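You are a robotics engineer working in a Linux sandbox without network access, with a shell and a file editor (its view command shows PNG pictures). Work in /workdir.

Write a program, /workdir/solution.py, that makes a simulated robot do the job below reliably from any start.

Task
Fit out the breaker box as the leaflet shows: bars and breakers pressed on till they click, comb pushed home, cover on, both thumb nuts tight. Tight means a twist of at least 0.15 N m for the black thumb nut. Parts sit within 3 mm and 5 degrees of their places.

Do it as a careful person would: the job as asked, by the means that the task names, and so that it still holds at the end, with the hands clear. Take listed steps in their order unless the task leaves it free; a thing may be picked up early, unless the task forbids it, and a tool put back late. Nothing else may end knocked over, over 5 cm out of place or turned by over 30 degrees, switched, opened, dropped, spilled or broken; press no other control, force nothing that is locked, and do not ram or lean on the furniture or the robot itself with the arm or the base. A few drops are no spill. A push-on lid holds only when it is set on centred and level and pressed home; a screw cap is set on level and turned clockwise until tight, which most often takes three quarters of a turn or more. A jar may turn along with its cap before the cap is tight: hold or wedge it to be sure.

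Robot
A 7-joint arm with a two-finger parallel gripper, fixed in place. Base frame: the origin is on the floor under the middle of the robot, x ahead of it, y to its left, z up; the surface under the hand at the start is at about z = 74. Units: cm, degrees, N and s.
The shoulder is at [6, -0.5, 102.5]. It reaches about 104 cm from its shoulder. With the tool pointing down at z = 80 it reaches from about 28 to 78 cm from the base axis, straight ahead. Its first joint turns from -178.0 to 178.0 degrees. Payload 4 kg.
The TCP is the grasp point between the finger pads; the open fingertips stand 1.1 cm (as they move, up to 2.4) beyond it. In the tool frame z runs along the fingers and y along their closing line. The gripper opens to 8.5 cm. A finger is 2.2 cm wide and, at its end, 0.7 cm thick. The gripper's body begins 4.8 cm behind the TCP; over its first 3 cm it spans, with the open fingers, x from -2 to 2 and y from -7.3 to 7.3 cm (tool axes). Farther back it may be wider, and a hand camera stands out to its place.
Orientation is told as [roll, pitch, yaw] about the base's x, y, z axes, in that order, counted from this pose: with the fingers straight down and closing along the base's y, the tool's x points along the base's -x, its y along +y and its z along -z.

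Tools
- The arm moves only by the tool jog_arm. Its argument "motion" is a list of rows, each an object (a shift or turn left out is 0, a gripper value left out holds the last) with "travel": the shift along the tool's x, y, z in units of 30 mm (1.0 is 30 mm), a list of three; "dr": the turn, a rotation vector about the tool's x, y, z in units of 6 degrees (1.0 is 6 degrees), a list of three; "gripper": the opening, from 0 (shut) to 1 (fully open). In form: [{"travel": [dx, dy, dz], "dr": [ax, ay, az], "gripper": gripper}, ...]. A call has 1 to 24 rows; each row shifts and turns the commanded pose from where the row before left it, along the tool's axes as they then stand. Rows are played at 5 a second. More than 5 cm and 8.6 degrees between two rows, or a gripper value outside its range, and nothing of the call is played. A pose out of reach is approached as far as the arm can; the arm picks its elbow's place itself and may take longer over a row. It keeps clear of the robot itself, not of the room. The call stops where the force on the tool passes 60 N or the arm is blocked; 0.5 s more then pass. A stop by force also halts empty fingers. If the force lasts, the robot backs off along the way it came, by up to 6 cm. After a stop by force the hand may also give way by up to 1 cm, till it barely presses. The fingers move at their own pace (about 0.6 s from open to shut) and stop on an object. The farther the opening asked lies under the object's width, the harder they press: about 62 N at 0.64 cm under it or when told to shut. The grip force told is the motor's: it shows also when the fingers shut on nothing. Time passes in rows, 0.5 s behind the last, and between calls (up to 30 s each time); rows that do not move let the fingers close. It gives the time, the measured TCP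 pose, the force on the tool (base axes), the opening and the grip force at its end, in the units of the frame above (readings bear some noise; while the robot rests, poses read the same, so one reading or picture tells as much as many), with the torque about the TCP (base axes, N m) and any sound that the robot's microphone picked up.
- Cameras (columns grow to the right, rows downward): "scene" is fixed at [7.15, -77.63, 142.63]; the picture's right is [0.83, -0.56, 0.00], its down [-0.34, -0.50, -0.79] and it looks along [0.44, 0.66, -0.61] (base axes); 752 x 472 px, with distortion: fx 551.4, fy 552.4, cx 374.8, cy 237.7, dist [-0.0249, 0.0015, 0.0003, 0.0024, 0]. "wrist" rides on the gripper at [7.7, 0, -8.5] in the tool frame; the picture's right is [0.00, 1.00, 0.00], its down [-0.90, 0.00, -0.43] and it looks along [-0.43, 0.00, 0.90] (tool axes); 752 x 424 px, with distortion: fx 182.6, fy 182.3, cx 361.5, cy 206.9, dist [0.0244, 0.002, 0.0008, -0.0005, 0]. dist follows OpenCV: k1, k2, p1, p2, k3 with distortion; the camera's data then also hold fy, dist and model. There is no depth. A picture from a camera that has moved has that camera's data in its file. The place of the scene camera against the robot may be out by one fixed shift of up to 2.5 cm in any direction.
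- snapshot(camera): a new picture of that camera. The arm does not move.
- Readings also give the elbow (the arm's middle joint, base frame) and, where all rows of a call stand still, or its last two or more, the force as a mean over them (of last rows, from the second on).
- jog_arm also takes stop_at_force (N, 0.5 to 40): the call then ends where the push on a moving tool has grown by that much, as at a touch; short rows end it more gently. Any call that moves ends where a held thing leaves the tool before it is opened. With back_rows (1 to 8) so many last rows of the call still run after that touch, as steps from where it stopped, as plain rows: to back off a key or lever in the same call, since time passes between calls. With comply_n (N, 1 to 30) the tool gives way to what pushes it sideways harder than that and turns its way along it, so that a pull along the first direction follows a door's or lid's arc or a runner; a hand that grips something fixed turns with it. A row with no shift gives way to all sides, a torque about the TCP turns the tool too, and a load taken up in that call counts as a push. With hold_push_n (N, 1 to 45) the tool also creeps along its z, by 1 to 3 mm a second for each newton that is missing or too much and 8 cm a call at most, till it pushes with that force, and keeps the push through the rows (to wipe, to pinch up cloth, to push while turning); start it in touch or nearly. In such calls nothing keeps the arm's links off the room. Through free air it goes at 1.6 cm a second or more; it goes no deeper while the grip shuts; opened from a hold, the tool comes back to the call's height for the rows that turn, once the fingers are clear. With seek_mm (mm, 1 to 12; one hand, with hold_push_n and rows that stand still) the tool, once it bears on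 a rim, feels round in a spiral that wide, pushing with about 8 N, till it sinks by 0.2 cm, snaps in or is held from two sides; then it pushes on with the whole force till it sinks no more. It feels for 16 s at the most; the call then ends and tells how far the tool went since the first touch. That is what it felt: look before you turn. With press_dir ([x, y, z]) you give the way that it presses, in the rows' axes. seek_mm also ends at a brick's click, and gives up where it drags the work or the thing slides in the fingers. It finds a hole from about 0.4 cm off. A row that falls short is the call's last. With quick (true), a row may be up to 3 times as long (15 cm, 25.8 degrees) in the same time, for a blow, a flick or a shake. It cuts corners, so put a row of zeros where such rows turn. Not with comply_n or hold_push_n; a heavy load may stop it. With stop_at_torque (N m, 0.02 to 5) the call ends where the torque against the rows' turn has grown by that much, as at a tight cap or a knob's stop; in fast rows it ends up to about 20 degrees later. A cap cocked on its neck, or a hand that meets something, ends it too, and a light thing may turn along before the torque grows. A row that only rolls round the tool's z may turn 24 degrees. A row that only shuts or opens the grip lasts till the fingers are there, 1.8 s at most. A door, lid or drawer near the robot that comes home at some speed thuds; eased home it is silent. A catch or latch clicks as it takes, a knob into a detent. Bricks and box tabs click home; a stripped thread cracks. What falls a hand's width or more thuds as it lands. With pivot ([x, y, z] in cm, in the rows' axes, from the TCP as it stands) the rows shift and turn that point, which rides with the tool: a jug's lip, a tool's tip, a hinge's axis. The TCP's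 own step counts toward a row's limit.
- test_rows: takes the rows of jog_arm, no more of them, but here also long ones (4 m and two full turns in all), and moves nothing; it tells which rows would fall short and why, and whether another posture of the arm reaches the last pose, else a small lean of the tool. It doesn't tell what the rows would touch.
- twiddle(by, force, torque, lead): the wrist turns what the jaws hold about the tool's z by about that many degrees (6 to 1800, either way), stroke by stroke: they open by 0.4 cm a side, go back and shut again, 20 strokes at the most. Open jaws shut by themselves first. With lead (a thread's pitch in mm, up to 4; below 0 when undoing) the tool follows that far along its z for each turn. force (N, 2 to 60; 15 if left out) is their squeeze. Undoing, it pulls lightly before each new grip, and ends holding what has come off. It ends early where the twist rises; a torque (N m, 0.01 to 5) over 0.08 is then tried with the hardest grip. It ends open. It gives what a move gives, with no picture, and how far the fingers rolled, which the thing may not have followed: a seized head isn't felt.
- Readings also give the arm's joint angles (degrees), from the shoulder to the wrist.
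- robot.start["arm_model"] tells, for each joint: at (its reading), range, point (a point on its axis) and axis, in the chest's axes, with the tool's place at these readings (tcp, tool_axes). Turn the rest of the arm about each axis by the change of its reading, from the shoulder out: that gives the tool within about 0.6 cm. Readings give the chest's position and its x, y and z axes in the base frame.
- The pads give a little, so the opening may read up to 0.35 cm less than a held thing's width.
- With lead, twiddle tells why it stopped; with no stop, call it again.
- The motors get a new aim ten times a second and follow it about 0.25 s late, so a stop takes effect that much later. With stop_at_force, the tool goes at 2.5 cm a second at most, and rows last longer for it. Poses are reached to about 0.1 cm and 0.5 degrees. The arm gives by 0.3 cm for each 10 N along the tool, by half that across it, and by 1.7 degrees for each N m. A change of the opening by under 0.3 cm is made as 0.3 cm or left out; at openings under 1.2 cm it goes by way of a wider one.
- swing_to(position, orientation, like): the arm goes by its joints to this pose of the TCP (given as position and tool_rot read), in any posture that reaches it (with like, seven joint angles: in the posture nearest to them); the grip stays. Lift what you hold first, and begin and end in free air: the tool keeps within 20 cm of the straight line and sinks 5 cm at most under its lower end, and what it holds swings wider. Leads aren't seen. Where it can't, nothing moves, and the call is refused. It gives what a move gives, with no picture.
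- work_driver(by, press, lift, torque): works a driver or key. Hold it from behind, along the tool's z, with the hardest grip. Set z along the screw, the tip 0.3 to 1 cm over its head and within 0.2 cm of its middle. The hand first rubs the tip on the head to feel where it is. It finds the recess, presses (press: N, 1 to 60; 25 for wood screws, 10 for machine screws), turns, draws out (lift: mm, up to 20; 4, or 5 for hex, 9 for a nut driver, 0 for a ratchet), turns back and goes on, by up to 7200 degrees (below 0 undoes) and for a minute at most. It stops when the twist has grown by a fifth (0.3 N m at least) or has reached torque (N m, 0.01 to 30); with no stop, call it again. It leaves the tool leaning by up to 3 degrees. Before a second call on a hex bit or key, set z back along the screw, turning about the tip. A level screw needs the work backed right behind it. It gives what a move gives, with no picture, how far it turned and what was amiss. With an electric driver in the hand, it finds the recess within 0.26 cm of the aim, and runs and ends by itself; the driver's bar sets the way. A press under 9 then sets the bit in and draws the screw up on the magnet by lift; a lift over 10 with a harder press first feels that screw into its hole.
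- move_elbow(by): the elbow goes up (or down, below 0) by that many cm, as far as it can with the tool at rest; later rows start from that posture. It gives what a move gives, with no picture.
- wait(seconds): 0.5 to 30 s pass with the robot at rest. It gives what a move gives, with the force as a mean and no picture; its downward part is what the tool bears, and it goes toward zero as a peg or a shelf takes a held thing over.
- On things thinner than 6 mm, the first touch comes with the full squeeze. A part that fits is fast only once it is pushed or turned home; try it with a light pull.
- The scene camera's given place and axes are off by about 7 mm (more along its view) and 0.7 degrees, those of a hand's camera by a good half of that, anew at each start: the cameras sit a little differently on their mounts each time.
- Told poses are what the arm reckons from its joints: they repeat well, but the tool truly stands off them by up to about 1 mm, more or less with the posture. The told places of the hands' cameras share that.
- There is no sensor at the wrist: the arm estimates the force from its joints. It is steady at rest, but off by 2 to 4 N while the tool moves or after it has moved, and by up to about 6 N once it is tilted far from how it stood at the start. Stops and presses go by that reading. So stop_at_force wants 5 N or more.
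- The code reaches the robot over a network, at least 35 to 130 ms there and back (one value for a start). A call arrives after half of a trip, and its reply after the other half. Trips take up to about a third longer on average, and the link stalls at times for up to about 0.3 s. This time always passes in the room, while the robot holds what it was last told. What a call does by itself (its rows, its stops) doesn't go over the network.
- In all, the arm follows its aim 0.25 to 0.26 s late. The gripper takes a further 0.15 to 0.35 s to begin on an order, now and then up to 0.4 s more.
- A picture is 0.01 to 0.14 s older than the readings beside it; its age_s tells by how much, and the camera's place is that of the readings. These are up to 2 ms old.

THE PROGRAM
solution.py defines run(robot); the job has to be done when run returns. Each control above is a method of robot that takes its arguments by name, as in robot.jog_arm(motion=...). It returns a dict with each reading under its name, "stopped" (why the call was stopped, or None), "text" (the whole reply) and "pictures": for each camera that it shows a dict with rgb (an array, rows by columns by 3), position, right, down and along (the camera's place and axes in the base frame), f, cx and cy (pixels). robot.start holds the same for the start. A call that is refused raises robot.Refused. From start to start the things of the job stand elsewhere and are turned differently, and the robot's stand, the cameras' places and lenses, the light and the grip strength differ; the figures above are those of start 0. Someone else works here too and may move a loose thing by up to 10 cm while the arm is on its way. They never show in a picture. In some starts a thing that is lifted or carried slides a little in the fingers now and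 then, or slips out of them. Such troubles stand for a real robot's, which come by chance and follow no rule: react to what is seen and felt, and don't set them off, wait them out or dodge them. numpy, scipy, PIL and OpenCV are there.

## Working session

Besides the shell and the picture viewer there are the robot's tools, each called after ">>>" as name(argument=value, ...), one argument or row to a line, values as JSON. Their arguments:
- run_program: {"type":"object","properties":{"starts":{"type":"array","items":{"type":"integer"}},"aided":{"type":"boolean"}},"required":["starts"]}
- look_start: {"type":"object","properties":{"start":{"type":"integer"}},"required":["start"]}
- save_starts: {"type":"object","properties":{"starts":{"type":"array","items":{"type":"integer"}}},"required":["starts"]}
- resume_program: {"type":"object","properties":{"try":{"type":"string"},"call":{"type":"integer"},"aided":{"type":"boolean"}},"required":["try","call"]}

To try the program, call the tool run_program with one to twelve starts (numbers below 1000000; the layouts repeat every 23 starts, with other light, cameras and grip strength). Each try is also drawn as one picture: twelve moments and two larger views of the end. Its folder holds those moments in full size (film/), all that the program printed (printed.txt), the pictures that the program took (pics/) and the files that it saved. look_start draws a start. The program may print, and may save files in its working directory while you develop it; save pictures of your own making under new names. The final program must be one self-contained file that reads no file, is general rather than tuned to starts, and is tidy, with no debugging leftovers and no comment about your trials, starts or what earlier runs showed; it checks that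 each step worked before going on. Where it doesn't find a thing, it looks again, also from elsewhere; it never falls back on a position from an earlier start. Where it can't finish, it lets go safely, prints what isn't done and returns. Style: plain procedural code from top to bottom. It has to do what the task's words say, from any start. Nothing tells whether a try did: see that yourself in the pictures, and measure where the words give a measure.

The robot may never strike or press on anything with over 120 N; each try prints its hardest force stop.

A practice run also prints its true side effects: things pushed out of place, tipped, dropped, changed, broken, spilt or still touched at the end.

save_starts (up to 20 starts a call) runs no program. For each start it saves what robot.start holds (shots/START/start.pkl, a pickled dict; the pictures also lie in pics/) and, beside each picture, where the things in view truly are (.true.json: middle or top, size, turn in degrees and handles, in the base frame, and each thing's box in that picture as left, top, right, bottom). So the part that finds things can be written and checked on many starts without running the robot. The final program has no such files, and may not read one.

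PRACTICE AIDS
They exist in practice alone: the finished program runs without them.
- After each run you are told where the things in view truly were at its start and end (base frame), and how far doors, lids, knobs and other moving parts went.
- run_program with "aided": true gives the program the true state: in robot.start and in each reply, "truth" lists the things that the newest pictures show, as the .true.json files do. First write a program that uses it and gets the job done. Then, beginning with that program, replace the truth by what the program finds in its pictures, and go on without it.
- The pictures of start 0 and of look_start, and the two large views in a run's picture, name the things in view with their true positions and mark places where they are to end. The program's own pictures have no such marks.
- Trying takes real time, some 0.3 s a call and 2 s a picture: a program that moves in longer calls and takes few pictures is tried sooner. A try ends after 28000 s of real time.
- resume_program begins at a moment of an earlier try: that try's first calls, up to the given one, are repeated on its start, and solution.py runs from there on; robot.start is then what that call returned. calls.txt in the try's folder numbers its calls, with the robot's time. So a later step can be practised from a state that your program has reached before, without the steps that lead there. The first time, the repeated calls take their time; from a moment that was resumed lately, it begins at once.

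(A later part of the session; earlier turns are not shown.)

```bash
cd /workdir && cat src/30_vision.py src/32_fit.py src/34_find.py
```

```text
# ---------------------------------------------------------------- pictures and model fitting

def project(view, points):
    """Pixels of points in the base frame."""
    local = apply(inverse(view['told'] @ world['mount']), points)
    depth = np.maximum(local[..., 2], 0.5)
    x, y = np.clip(local[..., 0] / depth, -4, 4), np.clip(local[..., 1] / depth, -4, 4)
    fx, fy, cx, cy, k1, k2, p1, p2 = view['lens']
    r2 = x * x + y * y
    gain = 1 + k1 * r2 + k2 * r2 * r2
    return np.stack([(x * gain + 2 * p1 * x * y + p2 * (r2 + 2 * x * x)) * fx + cx,
                     (y * gain + p1 * (r2 + 2 * y * y) + 2 * p2 * x * y) * fy + cy], -1)


def eye(view):
    return (view['told'] @ world['mount'])[:3, 3]


def sample(image, pixels):
    """Values of an image at pixels of any shape; zero outside."""
    flat = pixels.reshape(-1, 2).astype(np.float32)
    grid = np.pad(flat, ((0, 1024 - len(flat) % 1024), (0, 0))).reshape(-1, 1024, 2)
    values = cv2.remap(image, grid, None, cv2.INTER_LINEAR)
    return values.reshape((-1,) + image.shape[2:])[:len(flat)].reshape(pixels.shape[:-1] + image.shape[2:])


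def make_view(picture):
    """A picture of the hand camera with the gripper masked out."""
    axes = Rotation.from_matrix(np.column_stack([picture['right'], picture['down'], picture['along']])).as_matrix()
    view = {'told': frame(picture['position'], axes), 'rgb': picture['rgb'],
            'lens': (picture['f'], picture['fy'], picture['cx'], picture['cy'], *picture['dist'][:4])}
    view['free'] = np.zeros(view['rgb'].shape[:2], np.float32)
    view['free'][4:int(picture['cy'] + 0.54 * picture['fy']), 4:-4] = 1
    mask_out(view, hand_solids(world['width'])[:10], world['tcp'])
    balance(view)
    return view


def mask_out(view, solids, pose):
    hidden = np.zeros(view['free'].shape, np.uint8)
    for box in apply(pose, corners(solids)):
        cv2.fillConvexPoly(hidden, cv2.convexHull(np.round(project(view, box)).astype(np.int32)), 1)
    view['free'] *= 1 - cv2.dilate(hidden, np.ones((7, 7)))


def balance(view):
    """Sets a view's colours relative to the table's, which takes out the exposure and the colour cast."""
    rgb = view['rgb'].astype(np.float32)
    pixels = project(view, table_grid((world['front'], -60), (world['foot'], 60))[::3, ::3])
    colours = sample(rgb, pixels[sample(view['free'], pixels) > 0.99])
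    colours = colours[(colours.mean(1) > 45) & (colours.max(1) < 240)]
    if len(colours) > 40:
        blueness = colours[:, 2] / (colours[:, 0] + 5)
        world['table colour'] = np.median(colours[blueness >= np.percentile(blueness, 75)], 0)
    view['image'] = rgb / world['table colour']


def cast(origin, rays, bodies):
    """What the rays meet first: distance in ray lengths, body, paint and the face's normal."""
    depth = np.full(len(rays), np.inf)
    owner = np.full(len(rays), -1)
    paint = np.full(len(rays), TABLE)
    normal = np.tile(Z, (len(rays), 1))
    length = np.linalg.norm(rays, axis=1)
    for index, (solids, pose) in enumerate(bodies):
        low, high = solids[:, 0:6:2], solids[:, 1:6:2]
        middle = apply(pose, (low.min(0) + high.max(0)) / 2) - origin
        radius = np.linalg.norm(high.max(0) - low.min(0)) / 2
        near = np.flatnonzero(middle @ middle - (rays @ middle / length) ** 2 < radius ** 2)
        if not len(near):
            continue
        start = apply(inverse(pose), origin)
        way = (rays[near] @ pose[:3, :3] + 1e-9)[:, None]
        a, b = (low - start) / way, (high - start) / way
        enter, leave = np.minimum(a, b), np.maximum(a, b)
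        for k in np.flatnonzero(solids[:, 7]):
            off, flat = start[:2] - (low[k, :2] + high[k, :2]) / 2, way[:, 0, :2]
            square, dot = (flat ** 2).sum(1), flat @ off
            root = dot ** 2 - square * (off @ off - ((high[k, 0] - low[k, 0]) / 2) ** 2)
            half = np.where(root > 0, np.sqrt(np.abs(root)), -1e6)
            enter[:, k, :2], leave[:, k, :2] = ((-dot - half) / square)[:, None], ((-dot + half) / square)[:, None]
        hit = enter.max(2)
        hit = np.where((hit < leave.min(2)) & (hit > 0), hit, np.inf)
        first = hit.argmin(1)
        won = np.flatnonzero(hit[np.arange(len(near)), first] < depth[near])
        rows, first = near[won], first[won]
        depth[rows], owner[rows], paint[rows] = hit[won, first], index, solids[first, 6]
        normal[rows] = pose[:3, :3].T[enter[won, first].argmax(1)]
    normal *= -np.sign((normal * rays).sum(1, keepdims=True))
    return depth, owner, paint, normal


def outline(solids, viewpoint, spacing):
    """Points along the edges of the solids, and the edges' directions."""
    points, ways = [], []
    for solid in solids[solids[:, 6] < LIGHT_PRINT]:
        low, high = solid[0:6:2], solid[1:6:2]
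        levels = (low[2], high[2]) if high[2] - low[2] > 0.05 else (high[2],)
        lines = []
        if solid[7]:
            middle, radius = (low + high) / 2 * [1, 1, 0], (high[0] - low[0]) / 2
            angles = np.linspace(0, 2 * np.pi, max(8, int(2 * np.pi * radius / spacing)), endpoint=False)
            ring = np.stack([np.cos(angles), np.sin(angles), 0 * angles], 1)
            for z in levels:
                points.append(middle + radius * ring + z * Z)
                ways.append(np.cross(Z, ring))
            toward = (viewpoint - middle) * [1, 1, 0]
            if np.linalg.norm(toward) > 1.5 * radius:
                spread = np.degrees(np.arccos(radius / np.linalg.norm(toward)))
                lines = [(middle + turn(Z, s) @ unit(toward) * radius + low[2] * Z, 2) for s in (spread, -spread)]
        else:
            lines += [((low[0], y, z), 0) for y in (low[1], high[1]) for z in levels]
            lines += [((x, low[1], z), 1) for x in (low[0], high[0]) for z in levels]
            lines += [((x, y, low[2]), 2) for x in (low[0], high[0]) for y in (low[1], high[1])]
        for start, axis in lines:
            size = high[axis] - low[axis]
            if size > 0.3:
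                count = max(1, int(size / spacing))
                points.append(start + np.outer((np.arange(count) + 0.5) * size / count, np.eye(3)[axis]))
                ways.append(np.tile(np.eye(3)[axis], (count, 1)))
    return np.vstack(points), np.vstack(ways)


def expected_edges(view, solids, pose, others):
    """The edges of a body that a picture should show, each with the contrast it should have."""
    origin = eye(view)
    spacing = max(0.2, np.linalg.norm(origin - pose[:3, 3]) / 55)
    local, ways = outline(solids, apply(inverse(pose), origin), spacing)
    points, ways = apply(pose, local), ways @ pose[:3, :3].T
    pixels = project(view, points)
    along = project(view, points + 0.01 * ways) - pixels
    keep = (sample(view['free'], pixels) > 0.99) & (np.linalg.norm(along, axis=1) * spacing > 0.008)
    points, ways, pixels, along = points[keep], ways[keep], pixels[keep], along[keep]
    across = unit(along)[:, ::-1] * [1, -1]
    side = unit(np.cross(ways, points - origin))
    rate = ((project(view, points + 0.01 * side) - pixels) * across).sum(1) * 100
    offsets = np.array([-1.8, -0.05, 0.05, 1.8])[:, None, None] * (side / rate[:, None])
    rays = points - origin + offsets
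    depth, owner, paint, normal = cast(origin, rays.reshape(-1, 3), [(solids, pose)] + others)
    depth, owner, paint, normal = depth.reshape(4, -1), owner.reshape(4, -1), paint.reshape(4, -1), normal.reshape(4, -1, 3)
    shade = PAINTS[paint] * (0.75 + 0.25 * normal[..., 2:])
    alike = [(paint[i] == paint[i + 1]) & ((normal[i] * normal[i + 1]).sum(1) > 0.9) for i in range(3)]
    seen = (np.abs(np.minimum(depth[1], depth[2]) - 1) < 0.004) & ((owner[1] == 0) | (owner[2] == 0))
    step = np.maximum(depth[1], depth[2]) > 1.03
    keep = seen & (~alike[1] | step) & alike[0] & alike[2]
    return {'points': points[keep], 'pixels': pixels[keep], 'across': across[keep],
            'contrast': (shade[2] - shade[1])[keep], 'same': (paint[1] == paint[2])[keep]}


def find_edges(view, edges, reach):
    """How far across each expected edge the picture has one, and how strong that is."""
    offsets = np.arange(-reach - 1.5, reach + 1.6, 0.5)
    across, rows = edges['across'], np.arange(len(edges['across']))
    line = edges['pixels'][:, None] + offsets[None, :, None] * across[:, None]
    along = (across[:, ::-1] * [1, -1])[:, None]
    profile = sum(sample(view['image'], line + k * along) for k in (-1, 0, 1)) / 3
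    slope = (profile[:, 4:] - profile[:, :-4]) * 0.5 + (profile[:, 3:-1] - profile[:, 1:-3])
    slope /= 0.35 + 0.8 * profile[:, 2:-2].mean(2, keepdims=True)
    offsets = offsets[3:-3]
    signed = (slope * unit(edges['contrast'])[:, None]).sum(2)
    sure = (np.linalg.norm(edges['contrast'], axis=1) > 0.6) & ~edges['same']
    response = np.where(sure[:, None], signed, np.linalg.norm(slope, axis=2))
    left, middle, right = response[:, :-2], response[:, 1:-1], response[:, 2:]
    peaks = np.sqrt(np.where((middle >= left) & (middle > right), np.maximum(middle, 0), 0))
    centre = np.zeros(len(rows))
    if reach > 3:
        # All edges first vote for one common shift of the picture.
        shifts = np.mgrid[-reach:reach + 0.1, -reach:reach + 0.1].reshape(2, -1)
        shifts = across @ shifts[:, np.linalg.norm(shifts, axis=0) <= reach - 1]
        votes = peaks @ np.exp(-0.5 * ((offsets[:, None] - offsets) / 1.2) ** 2)
        centre = shifts[:, votes[rows[:, None], np.round((shifts - offsets[0]) * 2).astype(int)].sum(0).argmax()]
    best = (peaks * np.exp(-0.5 * ((offsets - centre[:, None]) / min(reach, 3)) ** 2)).argmax(1)
    left, middle, right = left[rows, best], middle[rows, best], right[rows, best]
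    fine = np.clip(0.25 * (right - left) / np.maximum(2 * middle - left - right, 1e-6), -0.25, 0.25)
    return offsets[best] + fine, peaks[rows, best] ** 2

def bodies_but(*names):
    return [(SOLIDS[name], pose) for name, pose in world['poses'].items() if name not in names]


def edge_equations(view, name, pose, reach):
    """Misfits of a thing's edges in a picture, their weights, and how they change with its pose and the camera's."""
    edges = expected_edges(view, SOLIDS[name], pose, bodies_but(name))
    if not len(edges['points']):
        return np.zeros(0), np.zeros(0), np.zeros(0), np.zeros((0, 12))
    misfit, strength = find_edges(view, edges, reach)
    points = edges['points']
    gradient = ((project(view, points[:, None] + 0.01 * np.eye(3)) - edges['pixels'][:, None])
                * edges['across'][:, None]).sum(2) * 100
    rates = []
    for sign, axes in ((1, pose), (-1, view['told'] @ world['mount'])):
        along = sign * gradient @ axes[:3, :3]
        rates += [along, np.radians(np.cross(apply(inverse(axes), points), along))]
    plainness = np.clip(np.linalg.norm(edges['contrast'], axis=1), 0.15, 1)
    return misfit, np.clip(strength / 0.5, 0, 1) * (strength > 0.08), plainness, np.hstack(rates)


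def fit(poses, views, reaches, slack=ON_TABLE, axes=np.eye(3), calibrate=False):
    """Refines poses by the edges in the views. slack: how far shifts and turns about the given axes may go."""
    poses, size = dict(poses), 6 * len(poses) + 6
    prior, gone = np.zeros((size, size)), np.zeros(size)
    for k, pose in enumerate(poses.values()):
        own = np.kron(np.eye(2), axes.T @ pose[:3, :3]) / np.array(slack)[:, None]
        prior[6 * k:6 * k + 6, 6 * k:6 * k + 6] = own.T @ own
    prior[-6:, -6:] = np.diag(np.array([0.25] * 3 + [0.4] * 3) ** -2.0) * (1 if calibrate else 1e12)
    for reach in reaches:
        misfits, weights, rates = [], [], []
        for k, (name, pose) in enumerate(poses.items()):
            for view in views:
                misfit, weight, _, rate = edge_equations(view, name, pose, reach)
                wide = np.zeros((len(rate), size))
                wide[:, 6 * k:6 * k + 6], wide[:, -6:] = rate[:, :6], rate[:, 6:]
                misfits.append(misfit), weights.append(weight), rates.append(wide)
        misfit, weight, rate = np.concatenate(misfits), np.concatenate(weights), np.vstack(rates)
        step = np.zeros(size)
        for softness in (1, 0.6, 0.4, 0.3, 0.3):
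            trust = weight / (1 + ((misfit - rate @ step) / (softness * reach)) ** 2)
            step = np.linalg.solve((rate.T * trust) @ rate + prior, (rate.T * trust) @ misfit - prior @ gone)
        gone += step
        poses = {name: pose @ nudge(step[6 * k:6 * k + 6]) for k, (name, pose) in enumerate(poses.items())}
        world['mount'] = world['mount'] @ nudge(step[-6:])
    return poses


# ---------------------------------------------------------------- finding things

def tones(colours):
    """Colours on a scale where differences in brightness and in hue count about alike."""
    logs = np.log(colours + 0.15)
    return np.stack([logs.mean(-1), 1.5 * (logs[..., 0] - logs[..., 1]), 1.5 * (logs[..., 2] - logs[..., 1])], -1)


def table_grid(low, high):
    xs, ys = np.arange(low[0], high[0], CELL), np.arange(low[1], high[1], CELL)
    return np.stack(np.meshgrid(xs, ys, [TABLE_Z], indexing='ij'), -1)[:, :, 0]


def top_view(views, grid):
    """The tones at a grid of points, each mostly from the pictures that look straightest down on it."""
    total, weights = 1e-16 * np.ones(3), 1e-16
    for view in views:
        pixels, rays = project(view, grid), eye(view) - grid
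        weight = (sample(view['free'], pixels) * rays[..., 2] ** 4 / (rays ** 2).sum(-1) ** 4)[..., None]
        total, weights = total + weight * sample(view['image'], pixels), weights + weight
    return tones(total / weights).astype(np.float32)


def from_above(name, pose, points):
    """The points moved up or down onto a thing or the table, and the paints there."""
    origin = np.array([0, 0, TABLE_Z + 1e4])
    depth, owner, paint, _ = cast(origin, points * [1, 1, 0] - 1e4 * Z, [(SOLIDS[name], pose)])
    return np.c_[points[:, :2], TABLE_Z + np.round(1e4 * (1 - np.where(owner == 0, depth, 1)), 1)], paint


def template(name, rotation):
    """A resting thing from above: points with their tones, and pairs of points across edges with their contrasts."""
    pose = resting(name, rotation)
    wanted = tones(PAINTS * np.where(np.arange(len(PAINTS)) == TABLE, 0.75, 1)[:, None]).astype(np.float32)
    draw = np.random.default_rng(0)
    half = apply(pose, corners(SOLIDS[name]).reshape(-1, 3))[:, :2].max(0) + 0.9
    points, paint = from_above(name, pose, table_grid(-half, half).reshape(-1, 3))
    if name != 'base':
        points[paint == TABLE, 2] = np.percentile(points[paint != TABLE, 2], 70, method='nearest')
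    share = np.bincount(paint)[paint] ** -0.3
    if 'grey' in name:
        share *= paint != TABLE
    chosen = draw.choice(len(points), 120, p=share / share.sum())
    edge, ways = outline(SOLIDS[name], np.zeros(3), 0.2)
    edge, across = apply(pose, edge), np.cross(ways @ rotation.T, Z)
    (one, first), (other, second) = (from_above(name, pose, edge + s * across) for s in (0.3, -0.3))
    one[:, 2] = other[:, 2] = np.maximum(one[:, 2], other[:, 2])
    contrast = wanted[first] - wanted[second]
    plain = (np.abs(one[:, 2] - edge[:, 2]) < 0.1) & (np.linalg.norm(contrast, axis=1) > 0.2)
    if 'grey' in name or 'black' in name:
        plain &= (first != TABLE) & (second != TABLE) | (draw.random(len(first)) < 0.4 * ('black' in name))
    pairs = draw.choice(np.flatnonzero(plain), 100)
    return np.vstack([points[chosen], one[pairs], other[pairs]]), wanted[paint[chosen]], unit(contrast[pairs])


def resemblance(seen, wanted):
    """1 where rows of tones equal those wanted but for their brightness, 0 for bare table."""
    light = seen[..., 0].mean(-1), wanted[:, 0].mean()
    count = len(wanted)
    both = seen.reshape(seen.shape[:-2] + (-1,)) @ wanted.ravel() - count * light[0] * light[1]
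    power = np.einsum('...ij,...ij', seen, seen) + (wanted ** 2).sum() - count * (light[0] ** 2 + light[1] ** 2)
    return 2 * both / power - 0.4 * np.maximum(np.abs(light[0] - light[1]) - 0.25, 0)


def candidates(name, rest, views, low, high):
    """Poses between low and high where the colours suit a thing that rests this way, with scores, the best first."""
    radius = np.linalg.norm(np.ptp(corners(SOLIDS[name]), axis=(0, 1))) / 2
    rim, stride = int((radius + 2) / CELL), 3 if radius > 9 else 2
    cells = table_grid(low - rim * CELL, high + rim * CELL)
    columns = cells.shape[1]
    spots = np.arange(cells.size // 3).reshape(cells.shape[:2])[rim:-rim:stride, rim:-rim:stride].ravel()
    cells = cells.reshape(-1, 3)
    taken = np.zeros(len(cells), bool)
    for solids, pose in bodies_but(name):
        local, box = apply(inverse(pose), cells + 0.5 * Z), corners(solids).reshape(-1, 3)
        taken |= ((local > box.min(0)) & (local < box.max(0))).all(1)
    box = apply(resting(name, rest), corners(SOLIDS[name]).reshape(-1, 3))
    footprint = np.mgrid[-1:2, -1:2, 0:1].reshape(3, -1).T * (box.max(0) - 0.6)
    points, wanted, contrast = template(name, rest)
    levels, layer = np.unique(points[:, 2], return_inverse=True)
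    maps = np.concatenate([top_view(views, cells + (z - TABLE_Z) * Z) for z in levels])
    around = (np.arange(-1, 2)[:, None] * columns + np.arange(-1, 2)).ravel()
    found = []
    for yaw in range(0, 1 if 'nut' in name else 360, 5 if radius > 9 else 10):
        offsets, under = (np.round(where @ turn(Z, yaw).T / CELL).astype(int) @ [columns, 1, 0] for where in (points, footprint))
        offsets += layer * len(cells)
        free = spots[~taken[spots[:, None] + under].any(1)]
        if not len(free):
            continue
        rough = resemblance(maps.take(free[:, None] + offsets[:40], 0), wanted[:40])
        best = np.unique(free[np.argsort(rough)[-90:], None] + around)
        area, one, other = np.split(maps.take(best[:, None] + offsets, 0), (len(wanted), -len(contrast)), 1)
        steps = np.einsum('nij,ij->ni', one - other, contrast)
        scores = 0.4 * resemblance(area, wanted) + 0.6 * (steps / (np.abs(steps) + 0.12)).mean(1)
        found += [(scores[k], yaw, cells[best[k], :2]) for k in np.argsort(scores)[-200:]]
    distinct = []
    for score, yaw, spot in sorted(found, key=lambda entry: -entry[0])[:4000]:
        if len(distinct) < 8 and all(np.hypot(*(spot - other[2])) > 0.15 * radius + 0.5
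                                     or abs(wrap(yaw - other[1])) > 25 for other in distinct):
            distinct.append((score, yaw, spot))
    return [(score, resting(name, turn(Z, yaw) @ rest, *spot)) for score, yaw, spot in distinct]


def support(name, pose, views):
    """The share of a thing's expected edges that the views show, and the number of those edges."""
    misfit, weight, plainness = (np.concatenate(part) for part in zip(
        *[edge_equations(view, name, pose, 2)[:3] for view in views]))
    return (plainness * np.minimum(2 * weight, 1) * np.exp(-0.5 * misfit ** 2)).sum() / (plainness.sum() + 2), len(misfit)


def nearest_views(views, point, count):
    return sorted(views, key=lambda view: np.linalg.norm(eye(view) - point) + 99 * (1 - sample(view['free'], project(view, point))))[:count]


def right_way_round(name, pose, views):
    """The pose or its half turn: whichever has the lever, the teeth or the label where the views show it."""
    if name == 'base' or 'bar' in name or 'nut' in name:
        return pose
    both = [pose, pose @ frame(rotation=turn(Z, 180))]
    if pose[2, 2] < 0.9:
        return max(both, key=lambda pose: support(name, pose, views)[0])
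    solids = SOLIDS[name]
    marks = solids[1:2] if name == 'cover' else solids[1:] if name == 'comb' else solids[7:8]
    spread = np.mgrid[0.15:0.9:0.1, 0.15:0.9:0.1, 1:2].reshape(3, -1).T[:, None]
    points = (marks[:, 0:6:2] + spread * (marks[:, 1:6:2] - marks[:, 0:6:2])).reshape(-1, 3)
    contrast = tones(PAINTS[int(marks[0, 6])]) - tones(PAINTS[TABLE if name == 'comb' else int(solids[0, 6])])
    return max(both, key=lambda pose: top_view(views, apply(pose, points)).mean(0) @ contrast)


def find(name, views, low, high):
    """Searches the views for a thing on the table between low and high; returns its support and its pose."""
    results = []
    for kind, rest in enumerate(RESTS[name]):
        for rank, (score, pose) in enumerate(candidates(name, rest, views, low, high)):
            score -= 0.22 * (kind > (0 if name == 'comb' or 'breaker' in name else 1 if 'bar' in name else 2))
            if results and max(result[0] for result in results) > score + (0.5 if rank else 0.85):
                break
            near = nearest_views(views, pose[:3, 3], 3)
            pose = fit({name: pose}, near, (5, 3, 2))[name]
            results.append((score + support(name, pose, near)[0], pose))
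    if not results:
        return 0.0, None
    pose = max(results, key=lambda result: result[0])[1]
    near = nearest_views(views, pose[:3, 3], 3)
    pose = fit({name: right_way_round(name, pose, near[:2])}, near, (2, 2))[name]
    return support(name, pose, near)[0], pose


def find_strip(views):
    """The x of the table's front edge and of the foot of the leaflet stands."""
    grid = table_grid((28, -55), (95, 55))
    seen = top_view(views, grid)
    shown = sum(sample(view['free'], project(view, grid)) for view in views) > 0
    step = (seen[3:] - seen[:-3]) * (shown[3:] & shown[:-3])[..., None]
    warmer = step[..., 1] - step[..., 2]
    xs = grid[:-3, 0, 0] + 1.5 * CELL
    front = xs[np.clip(step[..., 0] - warmer, -0.6, 0.6).mean(1).argmax()]
    foot = np.clip(step[..., 0] + warmer, -0.2, 0.2).mean(1) * (xs > front + 18)
    return front, xs[np.argmax(foot > 0.75 * foot.max())]
```

```bash
cd /workdir && cat src/40_arm.py src/50_look.py
```

```text
# ---------------------------------------------------------------- the arm

def take_readings(reply):
    world['tcp'] = frame(reply['position'], Rotation.from_euler('xyz', reply['tool_rot'], degrees=True).as_matrix() @ DOWN)
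    world['force'] = np.array(reply['force'], float)
    world['width'] = reply['grip_width']
    world['joints'] = np.array(reply['joint angles'], float)
    world['sounds'] += str(reply.get('heard', ''))
    if world['held']:
        world['poses'][world['held']] = world['tcp'] @ world['in hand']


def rows_through(start, poses, step, angle):
    rows = []
    for pose in poses:
        distance, degrees = apart(start, pose)
        count = int(max(1, np.ceil(distance / step), np.ceil(degrees / angle)))
        shift, rotation = (pose[:3, 3] - start[:3, 3]) / count, start[:3, :3]
        spin = twist(rotation.T @ pose[:3, :3]) / count
        for _ in range(count):
            rows.append({'travel': (rotation.T @ shift / 3).tolist(), 'dr': (spin / 6).tolist()})
            rotation = rotation @ Rotation.from_rotvec(spin, degrees=True).as_matrix()
        start = pose
    return rows


def move(poses, step=4.9, **options):
    """Moves the tool through the poses; returns why it ended early, or nothing."""
    rows = rows_through(world['aim'], poses, step, 8.4)
    for first in range(0, len(rows), 24):
        reply = world['robot'].jog_arm(motion=rows[first:first + 24], **options)
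        take_readings(reply)
        reason = reply['stopped'] or next((key for key in reply if 'out of reach' in key), '')
        if reason:
            world['aim'] = world['tcp']
        if world['held'] and abs(world['width'] - world['held width']) > 0.6:
            world['aim'] = world['tcp']
            world['lost'].append(world['held'])
            world['held'] = None
            raise Setback('it slipped out of the fingers')
        if reason:
            return reason
    world['aim'] = poses[-1]
    if np.linalg.norm(world['force']) < 5:
        error = inverse(world['aim']) @ world['tcp']
        world['aim'] = world['aim'] @ nudge(0.3 * np.r_[error[:3, 3], twist(error[:3, :3])])
    return ''


def set_fingers(width):
    world['held'] = None
    take_readings(world['robot'].jog_arm(motion=[{'gripper': float(np.clip(width / 8.5, 0, 1))}]))


def lower(pose, force=7):
    """Goes down to a pose, slowly at the end, or to a touch; returns how far above the pose it stopped."""
    height = world['aim'][2, 3] - pose[2, 3]
    move([shifted(pose, rise * Z) for rise in (1.2, 0.9, 0.6, 0.3) if rise < height] + [pose], stop_at_force=force)
    return world['tcp'][2, 3] - pose[2, 3]


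def tool_pose(position, roll=0.0, lean=(0, 0, 0)):
    """The tool, pointing down but for its lean; at roll 0 its camera is on the side away from the robot."""
    flat = turn(Z, heading(position) + 180 + roll) @ DOWN
    return frame(position, Rotation.from_rotvec(lean, degrees=True).as_matrix() @ flat)


def roll_of(poses):
    side, axis = poses[..., :3, 0], poses[..., :3, 2]
    return wrap(heading(side + axis * side[..., 2:] / (1.000001 - axis[..., 2:])) - heading(poses[..., :3, 3]))


def tilt_of(poses):
    return np.degrees(np.arccos(np.clip(-poses[..., 2, 2], -1, 1)))


def spare_reach(poses):
    """How far, in cm, poses stay inside the arm's stretch, fold and wrist bend."""
    upper, fore, hand = world['links']
    axis = poses[..., :3, 2]
    wrist = poses[..., :3, 3] - hand * axis
    line = wrist - world['shoulder'][2] * Z - world['shoulder'][0] * unit(wrist * [1, 1, 0])
    distance = np.linalg.norm(line, axis=-1)
    along = unit(line)
    cosine = np.clip((distance ** 2 + fore ** 2 - upper ** 2) / (2 * distance * fore), -1, 1)[..., None]
    forearm = along * cosine - unit(Z - along * along[..., 2:]) * np.sqrt(1 - cosine ** 2)
    bend = np.degrees(np.arccos(np.clip((forearm * axis).sum(-1), -1, 1)))
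    return np.minimum(np.minimum(upper + fore - distance, distance - 26), (112 - bend) / 3)


def stand_gap(points):
    """How far points are in front of the leaflet stands, which lean back from their foot line."""
    rise = points[..., 2] - TABLE_Z
    lean = np.where(np.abs(points[..., 1] - world['middle stand']) < 17, 0.577 * rise, np.minimum(0.2 + 0.3 * rise, 4))
    return world['foot'] + lean + 99 * (rise > 29) - points[..., 0]


def bulk():
    """Points of the hand and of what it holds, in the tool's frame."""
    points = surface(hand_solids(world['width']), 3)
    if world['held']:
        points = np.vstack([points, apply(world['in hand'], corners(SOLIDS[world['held']]).reshape(-1, 3))])
    return points


def above(pose, points):
    return shifted(pose, max(0, TRAVEL_Z - apply(pose, points)[:, 2].min()) * Z)


def in_the_clear(pose, points):
    """The pose, moved up and toward the robot till it is clear of the things and the stands and well within reach."""
    pose = above(pose, points)
    pose = shifted(pose, min(0, stand_gap(apply(pose, points)).min() - 2) * X)
    outward = unit(pose[:3, 3] * [1, 1, 0])
    tries = np.array([shifted(pose, -step * outward) for step in np.r_[0:25:0.5, 0:-20:-0.5]])
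    return tries[np.minimum(spare_reach(tries), 2.5).argmax()]


def route(start, roll, target, points, count=0):
    """Poses that lead from start, which has the given roll, to target without rolling past the wrist's limit."""
    ends = [np.r_[pose[:3, 3], spin, unit(np.cross(-Z, pose[:3, 2])) * tilt_of(pose)]
            for pose, spin in ((start, roll), (target, roll_of(target)))]
    change = ends[1] - ends[0]
    count = count or int(max(np.linalg.norm(change[:3]) / 4.2, np.linalg.norm(change[3:]) / 7)) + 1
    between = [ends[0] + share * change for share in np.arange(1, count) / count]
    return [in_the_clear(tool_pose(state[:3], state[3], state[4:]), points) for state in between] + [target]


def present_roll():
    roll = roll_of(world['aim'])
    return roll if abs(roll) < 135 else roll + 360 * round((world['joints'][4] + world['joints'][6] - roll) / 360)


def rise():
    pose = above(world['aim'], bulk())
    if pose[2, 3] > world['aim'][2, 3] + 0.3:
        move([pose], step=2)


def travel(target):
    """Goes up, and then over the things to a pose that is itself above them."""
    rise()
    if move(route(world['aim'], present_roll(), target, bulk())) and apart(world['tcp'], target)[0] > 1:
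        raise Setback('the arm was stopped on its way')


def within_reach(*poses):
    """Whether the arm can go from where it is down to each of the poses in turn."""
    points, start, roll, path = bulk(), world['aim'], present_roll(), []
    for pose in poses:
        hover = above(pose, points)
        path += route(start, roll, hover, points, 9) + [pose, hover]
        start, roll = hover, roll_of(hover)
    rows = rows_through(world['aim'], path[:-1], 200, 170)
    return 'would fall short' not in world['robot'].test_rows(motion=rows)


# ---------------------------------------------------------------- looking

def take_view():
    world['robot'].wait(seconds=0.5)
    reply = world['robot'].snapshot(camera='wrist')
    take_readings(reply)
    return make_view(reply['pictures']['wrist'])


def view_from(x, y, height, yaw=180, lean=0):
    """A view with the camera about this high over x, y."""
    rotation = turn(Y, -lean) @ turn(Z, yaw) @ DOWN
    travel(in_the_clear(frame([x, y, TABLE_Z + height] - rotation @ CAMERA, rotation), bulk()))
    view = take_view()
    if world['held']:
        mask_out(view, SOLIDS[world['held']], world['poses'][world['held']])
    return view


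def scan(ys, height):
    """Views along the strip of table in front of the stands."""
    ys = sorted(ys, reverse=bool(world['tcp'][1, 3] > np.mean(ys)))
    return [view_from(world['foot'] - 14, y, height, lean=13) for y in ys]


def identify(views, low, high, least):
    """Takes each lost thing that the views show well enough between y = low and high."""
    for name in [name for name in EASIEST_FIRST if name in world['lost']]:
        quality, pose = find(name, views, np.array([world['front'], low]), np.array([world['foot'], high]))
        if quality >= least:
            world['poses'][name] = pose
            world['lost'].remove(name)


def search():
    """Finds the lost things: near where they were, and then all along the table from several places."""
    places = [middle_of(name, world['poses'].pop(name))[1] for name in world['lost'] if name in world['poses']]
    if places:
        low, high = min(places), max(places)
        identify(scan(np.linspace(low - 8, high + 8, 3 + int((high - low) / 12)), 29), low - 15, high + 15, 0.42)
    for first, height, least in ((-44, 29, 0.42), (-51, 25, 0.4), (-48, 33, 0.33)):
        if world['lost']:
            identify(scan(np.arange(first, 58, 15.5), height), -64, 64, least)
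    if world['lost']:
        raise Stuck('not found: ' + ', '.join(world['lost']))


def survey():
    """Finds the table's free strip, the base, how the camera truly sits on the hand, and all the parts."""
    move([frame([min(world['tcp'][0, 3], 45), world['tcp'][1, 3], 108], world['tcp'][:3, :3])])
    views = [view_from(59, y, 44, lean=15) for y in sorted((-30, 0, 30), reverse=bool(world['tcp'][1, 3] > 0))]
    world['front'], world['foot'] = find_strip(views)
    for view in views:
        balance(view)
    world['lost'] = ['base']
    identify(views, -50, 50, 0.3)
    search()
    x, y = world['poses']['base'][:2, 3]
    world['middle stand'] = y
    views += [view_from(min(x, world['foot'] - 13), y, height, yaw) for yaw, height in ((90, 31), (90, 21), (270, 21), (270, 31))]
    world['poses'].update(fit(world['poses'], views, (12, 6, 3, 2, 2), calibrate=True))
    world['lost'] = list(SEATS)
    search()


def follow(name, view):
    """A thing's pose, fitted close to where it is thought to be unless it fits clearly better farther off."""
    start, held = {name: world['poses'][name]}, name == world['held']
    axes = world['tcp'][:3, :3] if held else np.eye(3)
    near = fit(start, [view], (2.5, 2, 2), FIRM_IN_HAND if held else ON_TABLE, axes)[name]
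    far = fit(start, [view], (12, 6, 3, 2, 2) if held else (7, 4, 2, 2), LOOSE_IN_HAND if held else ON_TABLE, axes)[name]
    options = [(pose, *support(name, pose, [view])) for pose in (near, far)]
    return options[int(options[1][1] > options[0][1] + 0.06)]


def look(*names):
    """Refines the poses of the held thing and the named ones, and checks the things nearby.

    Returns False if one was not where it had been; it has then been searched for.
    """
    view, poses, held = take_view(), world['poses'], world['held']
    if held:
        poses[held] = follow(held, view)[0]
        world['in hand'] = inverse(world['tcp']) @ poses[held]
    for name, pose in list(poses.items()):
        if name != held and (name in names or np.hypot(*(pose - world['tcp'])[:2, 3]) < 18):
            fitted, quality, edges = follow(name, view)
            least = (0.42 if name in names else 0.22 * (edges > 60)) * 0.6 ** world['doubts'].get(name, 0)
            if quality < least:
                world['lost'].append(name)
                world['doubts'][name] = world['doubts'].get(name, 0) + 1
            elif name in names:
                poses[name] = fitted
    if not world['lost']:
        return True
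    search()
    return False
```

```bash
cd /workdir && cat src/60_plan.py src/70_work.py
```

```text
# ---------------------------------------------------------------- planning grasps

def grip_faces(name):
    """Where the pads may hold a thing: closing axis, box, leans about that axis and shifts along x."""
    slight, steep = [0, 15, -15, 25, -25], [35, 40, 45, 50, 55]
    if 'bar' in name:
        all_round = [quarter + lean for quarter in (0, 90, 180, 270) for lean in slight + steep]
        return [(1, block(-2.8, 2.8, -0.7, 0.7, 0.55, 1.4), slight, [0]),
                (0, block(-2.8, 2.8, -0.7, 0.7, 0, 1.4), all_round, [0]),
                (2, block(-2.8, 2.8, -0.7, 0.7, 0, 2.2), [side + lean for side in (0, 180) for lean in slight + [40, -40]], [0])]
    if 'nut' in name:
        return [(1, block(-1.24, 1.24, -1.24, 1.24, 0.1, 1.4), slight, [0])]
    if name == 'comb':
        return [(1, block(-5.5, 5.5, -0.6, 0.6, 0.7, 1.6), slight, [0, 2.5, -2.5])]
    if name == 'cover':
        return [(1, block(-4.45, 4.45, 3.15, 4.55, 4.3, 5.5), slight + [8, -8], [0, 1.5, -1.5, 3, -3])]
    if name == 'base':
        return [(1, block(-8.2, 8.2, -1.75, 1.75, 0.8, 1.4), slight, [0])]
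    half = MODELS[name][0, 1]
    nose = block(-half, half, -2.25, 2.25, 4.5, 6.4)
    sideways = [side * lean for side in (1, -1) for lean in steep + [65, 75, 90]]
    return [(1, nose, slight + sideways, [0.35 * (half < 1)]), (0, block(-half, half, -2.25, 2.25, 4.9, 6.4), slight, [0])]


def grasps(name):
    """The tool's poses in a thing's frame, each with the width held and with what it costs to mount the thing so."""
    found = []
    for axis, box, leans, shifts in grip_faces(name):
        low, high, closing = np.array(box[0:6:2]), np.array(box[1:6:2]), np.eye(3)[axis]
        width = high[axis] - low[axis]
        for lean in leans:
            way = turn(closing, lean) @ (-Y if axis == 2 else -Z)
            side = np.sign(way) * (np.abs(way) > 0.5) * (high - low < 4)
            if axis == 1:
                side[2] = -1
            margin = 0.15 if abs(lean) < 30 else 0.22
            tip = (low + high) / 2 + side * ((high - low) / 2 - margin - 1.1 * np.sqrt(np.abs(1 - way ** 2)))
            for shift in shifts:
                mounting = 0 if lean == 0 and axis == 1 else np.inf
                if name in ('comb', 'cover'):
                    mounting = 0.3 * abs(lean) + abs(shift)
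                position = tip + shift * X * (side[0] == 0) - fingertip(width) * way
                for sign in (1, -1):
                    tool = frame(position, np.column_stack([np.cross(sign * closing, way), sign * closing, way]))
                    found += [{'tool': frame(rotation=turn(Z, spin)) @ tool, 'width': width, 'mounting': mounting}
                              for spin in range(0, 180 if 'nut' in name else 1, 30)]
    return found


def askew(hold, degrees):
    """A grasp's tool pose, tipped about the fingertips so that one finger is lower than the other."""
    tip, spare = fingertip(hold['width']), (hold['width'] / 2 + 0.7) * np.sin(np.radians(abs(degrees)))
    return hold['tool'] @ frame((tip - spare) * Z, turn(X, degrees)) @ frame(-tip * Z)


def map_cells(points):
    return np.clip(10 * points[..., 0], 0, 1199).astype(np.int32), np.clip(10 * points[..., 1] + 900, 0, 1799).astype(np.int32)


def height_maps(*ignored):
    """The heights of the table and the things in cells of 1 mm, with the things widened by a narrow and a wide margin."""
    heights = np.full((1200, 1800), TABLE_Z, np.float32)
    heights[:int(10 * world['front']) + 5] -= 4
    boxes = [box for solids, pose in bodies_but(*ignored) for box in apply(pose, corners(solids))]
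    for box in sorted(boxes, key=lambda box: box[:, 2].max()):
        cv2.fillConvexPoly(heights, cv2.convexHull(np.column_stack(map_cells(box)[::-1])), box[:, 2].max())
    return [cv2.dilate(heights, np.ones((size, size))) for size in (3, 11)]


def hold_costs(tools, holds, maps, lift=TRAVEL_Z - TABLE_Z, collision=np.inf):
    """How awkward it is to come down into tool poses, of which each row has one for each grasp."""
    tilt, roll = tilt_of(tools), np.abs(roll_of(tools))
    reach = np.minimum(spare_reach(tools), spare_reach(frame(lift * Z) @ tools))
    costs = tilt / 15 + np.maximum(roll - 110, 0) / 12 + 1.5 * np.maximum(4 - reach, 0)
    costs[(tilt > 57) | (np.abs(tools[..., 2, 1]) > 0.3) | (roll > 155) | (reach < 0.6)] = np.inf
    for width in {hold['width'] for hold in holds}:
        shut, wide = hand_solids(width), hand_solids(min(width + 1.2, 8.5))
        fingers, body = surface(np.vstack([shut[:10], wide[:10]]), 0.75), surface(wide[10:], 1.5)
        for k in [k for k, hold in enumerate(holds) if hold['width'] == width]:
            for stride in (13, 1):
                rows = np.flatnonzero(np.isfinite(costs[:, k]))
                turned = tools[rows, k].astype(np.float32).transpose(0, 2, 1)
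                near, far = (points[::stride].astype(np.float32) @ turned[:, :3, :3] + turned[:, 3:, :3] for points in (fingers, body))
                tight, loose, bulky = ((points[..., 2] - heights[map_cells(points)]).min(1, initial=9)
                                       for points, heights in ((near, maps[0]), (near, maps[1]), (far, maps[1])))
                gap = np.minimum(stand_gap(near).min(1, initial=9), stand_gap(far).min(1, initial=9))
                costs[rows, k] += np.where((tight < 0.03) | (bulky < 0.4) | (gap < 0.3), collision, 0)
                if stride == 1:
                    costs[rows, k] += 5 * (loose < 0.03) + 3 * np.maximum(1.4 - np.minimum(bulky, gap), 0)
    return costs


def free_places(name, rests, maps):
    """A sample of the poses where the thing could rest on the table with room round it."""
    draw = np.random.default_rng(world['plans'])
    spots = np.mgrid[world['front'] + 2:world['foot']:1.5, -56:56:1.5, 0:1].reshape(3, -1).T
    places = []
    for rotation in [turn(Z, yaw) @ rest for rest in rests for yaw in range(0, 360, 15)]:
        box = corners(MODELS[name]).reshape(-1, 3)
        low, high = box.min(0) - 0.8, box.max(0) + 0.8
        pose = resting(name, rotation)
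        rim = apply(pose, surface(np.array([block(*np.c_[low, high].ravel())]), 1.2))
        rim = rim[rim[:, 2] < rim[:, 2].min() + 0.1] * [1, 1, 0]
        free = spots[(maps[1][map_cells(spots[:, None] + rim)] == TABLE_Z).all(1) & (spots[:, 0] + rim[:, 0].max() < world['foot'])]
        places += [shifted(pose, spot) for spot in draw.permutation(free)[:60 // len(rests)]]
    return np.array(places).reshape(-1, 4, 4)


def seats(name):
    """The thing's seat in the base's frame, in each turn that leaves it looking the same."""
    step = 30 if 'nut' in name else 180 if 'bar' in name else 360
    return [frame(SEATS[name], turn(Z, spin)) for spin in range(0, 360, step)]


def plan(name, ignored=(), away_from=None):
    """The next move of a thing: a grasp, and either its seat or a place on the table to take it anew.

    With away_from, the move that puts it out of the way of that other thing. None if there is no way.
    """
    world['plans'] += 1
    pose, holds, maps = world['poses'][name], grasps(name), height_maps(name, *ignored)
    tools = np.array([hold['tool'] for hold in holds])
    # A light, thin thing may be taken with the fingers askew: it turns to them as they shut.
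    picks = np.array([[pose @ askew(hold, degrees) for hold in holds] for degrees in (0, 13, -13)])
    here = hold_costs(picks, holds, maps)
    here[1:] += [5 if hold['width'] < 2.6 and name != 'cover' else np.inf for hold in holds]
    skews, here = np.array([0, 13, -13])[here.argmin(0)], here.min(0)
    goals = np.array([world['poses']['base'] @ seat for seat in seats(name)])
    ends = hold_costs(goals[:, None] @ tools, holds, maps, TRAVEL_Z - goals[0, 2, 3], 0) + [hold['mounting'] for hold in holds]
    ends -= min(ends.min(), 99)
    places, stage = np.zeros((0, 4, 4)), np.zeros((0, len(holds)))
    if away_from is not None or (here + ends).min() > 6:
        places = free_places(name, RESTS[name][:1 if name in ('comb', 'cover') else 3], maps)
        stage = 1.5 * hold_costs(places[:, None] @ tools, holds, maps)
    distance = np.linalg.norm(places[:, :2, 3] - pose[:2, 3], axis=1)
    rest = np.full(len(places), np.inf)
    for _ in range(3):
        onward = np.minimum(ends.min(0), (stage + rest[:, None]).min(0, initial=np.inf))
        rest = 10 + (stage + onward).min(1)
    if away_from is not None:
        ends += np.inf
        gap = np.linalg.norm(places[:, :2, 3] - middle_of(away_from, world['poses'][away_from])[:2], axis=1)
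        rest += np.where(gap < (22 if away_from == 'base' else 14), np.inf, -0.3 * np.minimum(gap, 30))
    totals = here + np.vstack([ends, stage + (rest + 0.03 * distance)[:, None]])
    targets = np.concatenate([goals, places])
    for _ in range(15):
        row, k = np.unravel_index(totals.argmin(), totals.shape)
        pick = askew(holds[k], skews[k])
        if not np.isfinite(totals[row, k]):
            break
        if not within_reach(pose @ pick):
            totals[:, k] = np.inf
        elif not within_reach(pose @ pick, targets[row] @ tools[k]):
            totals[np.abs(targets[:, :3, :3] - targets[row, :3, :3]).max((1, 2)) < 0.3, k] = np.inf
        else:
            return dict(holds[k], name=name, pick=pick, place=targets[row], seat=seats(name)[row] if row < len(goals) else None)
    return None


def plan_with_room(name):
    """The thing's next move or, where it is hemmed in, the move of a neighbour that makes room."""
    move_now = plan(name)
    middle = middle_of(name, world['poses'][name])
    loose = sorted((other for other in world['poses'] if other not in (name, 'base', 'cover')),
                   key=lambda other: np.hypot(*(middle_of(other, world['poses'][other]) - middle)[:2]))
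    for group in [[other] for other in loose[:3]] + [loose[:2], loose[:4], loose]:
        if not move_now and group and plan(name, ignored=group):
            move_now = next(filter(None, (plan(other, away_from=name) for other in group)), None)
    if not move_now:
        raise Stuck('no way to take the ' + name)
    return move_now


# ---------------------------------------------------------------- taking and setting down

def grip(step):
    """Looks at a thing from close by and grips it as planned; False if the plan no longer suits its place."""
    name, poses = step['name'], world['poses']
    planned, opening = poses[name], min(step['width'] + 1.2, 8.5)
    tool = planned @ step['pick']
    lean = unit(np.cross(-Z, tool[:3, 2])) * min(tilt_of(tool), 20)
    outlook = tool_pose(tool[:3, 3], roll_of(tool), lean)
    set_fingers(opening)
    travel(in_the_clear(outlook @ frame((tool[2, 3] - TRAVEL_Z - 2) * Z), bulk()))
    if not look(name) or np.any(np.array(apart(planned, poses[name])) > (0.6, 6)):
        return False
    tool = poses[name] @ step['pick']
    travel(above(tool, bulk()))
    short = lower(tool)
    if short < 0.3:
        set_fingers(0)
        if abs(world['width'] - step['width']) < 0.4:
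            sunk = step['tool'][:3, :3].T @ poses[name][2, :3] * (world['tcp'][2, 3] - tool[2, 3])
            world.update({'held': name, 'held width': world['width'], 'in hand': inverse(step['tool'] @ frame(sunk * [1, 0, 1]))})
            return True
    if name == 'cover' and world['width'] < 0.5:
        poses[name] = poses[name] @ frame(rotation=turn(Z, 180))
    else:
        world['lost'].append(name)
    set_fingers(opening)
    raise Setback('the fingers missed the ' + name)


def release(spare):
    set_fingers(min(world['held width'] + spare, 8.5))
    rise()


def put_down(place):
    name = world['held']
    travel(above(place @ inverse(world['in hand']), bulk()))
    if not look() or lower(shifted(place, -0.1 * Z) @ inverse(world['in hand']), 5) > 0.6:
        raise Setback('the place for the ' + name + ' was not free')
    release(1.2)
    world['poses'][name], world['doubts'][name] = place, 0


def put_aside():
    """Sets what the hand holds down on a free piece of the table."""
    name, hold = world['held'], {'tool': inverse(world['in hand']), 'width': world['held width']}
    world['plans'] += 1
    maps = height_maps(name)
    places = free_places(name, RESTS[name], maps)
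    tools = places @ hold['tool']
    costs = hold_costs(tools[:, None], [hold], maps, collision=50)[:, 0]
    costs += 0.05 * np.linalg.norm(tools[:, :2, 3] - world['tcp'][:2, 3], axis=1)
    for row in np.argsort(costs)[:15]:
        if np.isfinite(costs[row]) and within_reach(tools[row]):
            return put_down(places[row])
    raise Stuck('no room to set the ' + name + ' down')


def base_shift():
    """How far the base has to come toward the robot for the upright hand to reach all the seats."""
    points = apply(world['poses']['base'], [(x, y, 12) for x, y, _ in SEATS.values()])
    pulls = np.arange(0, 14, 0.25)
    spare = np.array([spare_reach(np.array([tool_pose(point - pull * X) for point in points])).min() for pull in pulls])
    return 0 if spare[0] > 1.3 else pulls[np.minimum(spare, 2).argmax()]


def pull_base(distance):
    """Slides the base toward the robot by its rail or, first, takes a thing out of its way."""
    poses = world['poses']
    for name in [name for name in poses if name != 'base']:
        points = apply(poses[name], surface(MODELS[name], 1))[:, None] + np.linspace(0, distance + 0.4, 15)[:, None] * X
        if (np.abs(apply(inverse(poses['base']), points)[..., :2]) < (11.3, 8.3)).all(-1).any():
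            step = plan(name, away_from='base')
            if not step:
                raise Stuck('the base is out of reach and the ' + name + ' is in its way')
            if grip(step):
                put_down(step['place'])
            return
    holds = grasps('base')
    tools = np.array([[shifted(poses['base'], -pull * X) @ hold['tool'] for hold in holds] for pull in (0, distance)])
    hold = holds[hold_costs(tools, holds, height_maps('base'), collision=50).sum(0).argmin()]
    if grip(dict(hold, name='base', pick=hold['tool'])):
        move([shifted(world['aim'], -distance * X)], stop_at_force=25)
        pose = poses['base']
        release(1.2)
        poses['base'] = resting('base', turn(Z, heading(pose[:3, 0])), *pose[:2, 3])


# ---------------------------------------------------------------- mounting

def seat_tool(seat, offset):
    """The tool's pose that has the held part at an offset, in the base's axes, from its seat."""
    return world['poses']['base'] @ shifted(seat, offset) @ inverse(world['in hand'])


def line_up(seat, offset):
    """Brings the held part to an offset from its seat, looking at it and the base from above and from there."""
    for _ in range(4):
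        travel(above(seat_tool(seat, offset), bulk()))
        if look('base'):
            move([above(seat_tool(seat, offset), bulk())])
            if lower(seat_tool(seat, offset)) > 0.4:
                raise Setback('something stands over the seat')
            if look('base'):
                move([seat_tool(seat, offset)])
                return
    raise Setback('the base keeps moving')


def rub(offsets):
    """Moves the tool by small offsets along the base's x and y and back, as it presses down lightly."""
    axes, start = world['poses']['base'][:3, :2], shifted(world['aim'], -0.25 * Z)
    move([start] + [shifted(start, axes @ offset) for offset in offsets] + [start], step=0.1)


def press_till_click():
    for goal in (18, 30, 40, 47, 52, 54):
        if 'snap' not in world['sounds'] and world['force'][2] < goal - 2:
            move([shifted(world['aim'], (world['force'][2] - goal) / 23 * Z)], step=0.25)
    move([shifted(world['aim'], max(world['force'][2] - 4, 0) / 23 * Z)], step=0.5)
    return 'snap' in world['sounds']


def press_on(name, seat):
    """Presses a bar or a breaker on till it clicks. A breaker goes down clear of its neighbour and of the comb's shelf."""
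    bar = 'bar' in name
    lead_in = np.array([0, 0, 1.5] if bar else [0.4, 0.15, 1.7])
    line_up(seat, lead_in)
    world['sounds'] = ''
    for miss in np.array([(0, 0, 0), (0.25, 0, 0), (-0.25, 0, 0)] if bar else [(0, 0, 0), (0.1, 0.12, 0), (0.1, -0.12, 0), (0.25, 0.2, 0)]):
        move([seat_tool(seat, lead_in + miss)], step=0.5)
        if bar or lower(seat_tool(seat, lead_in + miss - 0.85 * Z)) < 0.2:
            move([seat_tool(seat, miss + 0.75 * Z)], step=0.2)
            if lower(seat_tool(seat, miss - 0.4 * Z), 6) < 0.85:
                if bar:
                    rub([(0.15, 0), (-0.15, 0)])
                if press_till_click():
                    return release(0.7)
        move([shifted(world['aim'], Z)], step=0.5)
    raise Setback('the ' + name + ' did not click')


def push_comb(seat):
    """Sets the comb on its shelf and pushes it home with the fingers' sides or, for lack of room, a finger's back."""
    poses = world['poses']
    line_up(seat, (0, -1.65, 0.9))
    if lower(seat_tool(seat, (0, -1.65, -0.1)), 5) > 0.5:
        raise Setback('the comb did not reach its shelf')
    release(0.7)
    poses['comb'] = poses['base'] @ shifted(seat, -1.65 * Y)
    holds = [{'width': width, 'face': face, 'tool': frame([1.8, -7.3 - face, 2.3 + fingertip(width)], turn(Z, yaw) @ DOWN)}
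             for yaw, width, face in ((90, 4, 1.1), (270, 4, 1.1), (0, 0, 0.95), (180, 0, 0.95))]
    tools = np.array([[poses['base'] @ hold['tool'] for hold in holds]])
    hold = holds[(hold_costs(tools, holds, height_maps('comb'), collision=30)[0] + [0, 0, 12, 12]).argmin()]
    set_fingers(hold['width'])
    for force in (9, 14, 19):
        start = poses['base'] @ hold['tool']
        travel(above(start, bulk()))
        if lower(start) < 0.3:
            move([poses['base'] @ shifted(hold['tool'], 2.7 * Y)], step=0.2, stop_at_force=force)
            move([start], step=1)
        rise()
        if not look('base', 'comb'):
            break
        off = inverse(poses['base'] @ seat) @ poses['comb']
        if abs(off[0, 3]) < 0.25 and off[1, 3] > -0.15 and abs(heading(off[:3, 0])) < 2:
            return
    raise Setback('the comb did not go home')


def cover_height(x, y):
    """Touches the cover's top with the shut fingers; returns how far it is over its seat there."""
    yaw = heading((inverse(world['poses']['base']) @ world['aim'] @ frame(rotation=DOWN))[:3, 0])
    tool = world['poses']['base'] @ frame([x, y, 5.5 + fingertip(0)], turn(Z, yaw) @ DOWN)
    travel(above(tool, bulk()))
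    return lower(tool, 6) - 0.3


def set_cover(seat):
    """Lets the cover down over the breakers and studs, and rubs it home where it stands proud."""
    line_up(seat, (0, 0, 2.9))
    for x, y in ((0, 0), (0, -0.12), (0, 0.12), (0.2, 0), (-0.2, 0), (0.2, -0.2), (-0.2, -0.2), (0.2, 0.2), (-0.2, 0.2)):
        move([seat_tool(seat, (x, y, 2.5))], step=0.5)
        if lower(seat_tool(seat, (x, y, 0.45)), 6) < 0.3:
            break
        move([shifted(world['aim'], Z)], step=0.5)
    else:
        raise Setback('the cover did not go over the studs')
    release(0.4)
    world['poses']['cover'] = world['poses']['base'] @ seat
    set_fingers(0)
    for wide in (0.2, 0.3, 0.4):
        proud = False
        for y in (-5.5, 6.3):
            if cover_height(0, y) > 0.1:
                proud = True
                rub([(0, -wide), (wide, 0), (0, wide), (-wide, 0)])
            rise()
        if not proud:
            return
    print('The cover may stand a little proud.')


def screw_on(name, seat):
    """Sets a thumb nut on its stud and turns it till it is tight."""
    line_up(seat, (0, 0, 2.3))
    for x, y in ((0, 0), (0.15, 0), (-0.15, 0), (0, 0.15), (0, -0.15), (0.2, 0.2), (-0.2, -0.2), (0.2, -0.2), (-0.2, 0.2)):
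        move([seat_tool(seat, (x, y, 2.2))], step=0.5)
        if lower(seat_tool(seat, (x, y, 0.3)), 5) < 0.8:
            break
        move([shifted(world['aim'], 0.5 * Z)], step=0.5)
    else:
        raise Setback('the ' + name + ' did not go on its stud')
    world['held'] = None
    for _ in range(4):
        reply = world['robot'].twiddle(by=1080, lead=1, torque=0.3)
        take_readings(reply)
        world['aim'] = world['tcp']
        if 'torque asked for' in str(reply['stopped']):
            return release(1.2)
    raise Stuck('the ' + name + ' does not get tight')


def fit_part(name):
    """Takes a part, by way of the table where it must be turned or taken anew, and mounts it."""
    for _ in range(16):
        try:
            rise()
            search()
            if world['held']:
                put_aside()
            if base_shift() and len(SOLIDS['base']) == len(MODELS['base']):
                pull_base(base_shift())
                continue
            step = plan_with_room(name)
            if not grip(step):
                continue
            if step['seat'] is None:
                put_down(step['place'])
                continue
            if name == 'comb':
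                push_comb(step['seat'])
            elif name == 'cover':
                set_cover(step['seat'])
            elif 'nut' in name:
                screw_on(name, step['seat'])
            else:
                press_on(name, step['seat'])
            SOLIDS['base'] = np.vstack([SOLIDS['base'], MODELS[name] + np.r_[np.repeat(SEATS[name], 2), 0, 0]])
            del world['poses'][name]
            return
        except Setback as setback:
            print('Trying again:', setback)
    raise Stuck('too many setbacks with the ' + name)


def start_up(robot):
    SOLIDS.update(MODELS)
    joints = np.array(robot.start['arm_model']['point'] + [robot.start['arm_model']['tcp']])
    world.clear()
    world.update({'robot': robot, 'held': None, 'sounds': '', 'poses': {}, 'lost': [], 'doubts': {}, 'plans': 0,
                  'mount': np.eye(4), 'table colour': np.full(3, 130.0), 'front': 36, 'foot': 84, 'middle stand': 0,
                  'links': np.linalg.norm(np.diff(joints[1::2], axis=0), axis=1),
                  'shoulder': np.array([joints[0, 0], 0, robot.start['chest position'][2] + joints[1, 2]])})
    take_readings(robot.start)
    world['aim'] = world['tcp']


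def let_go():
    """Leaves the hand empty and clear of the things."""
    rise()
    if world['held']:
        put_aside()
    travel(in_the_clear(tool_pose(world['tcp'][:3, 3] * [1, 1, 0] + (TABLE_Z + 25) * Z), bulk()))


def run(robot):
    start_up(robot)
    to_do = list(SEATS)
    try:
        survey()
        while to_do:
            fit_part(to_do[0])
            del to_do[0]
    except (Stuck, Setback, robot.Refused) as reason:
        print('Stopped:', reason)
        print('Not done:', ', '.join(to_do))
    try:
        let_go()
    except (Stuck, Setback, robot.Refused) as reason:
        print('The hand is not clear:', reason)
```

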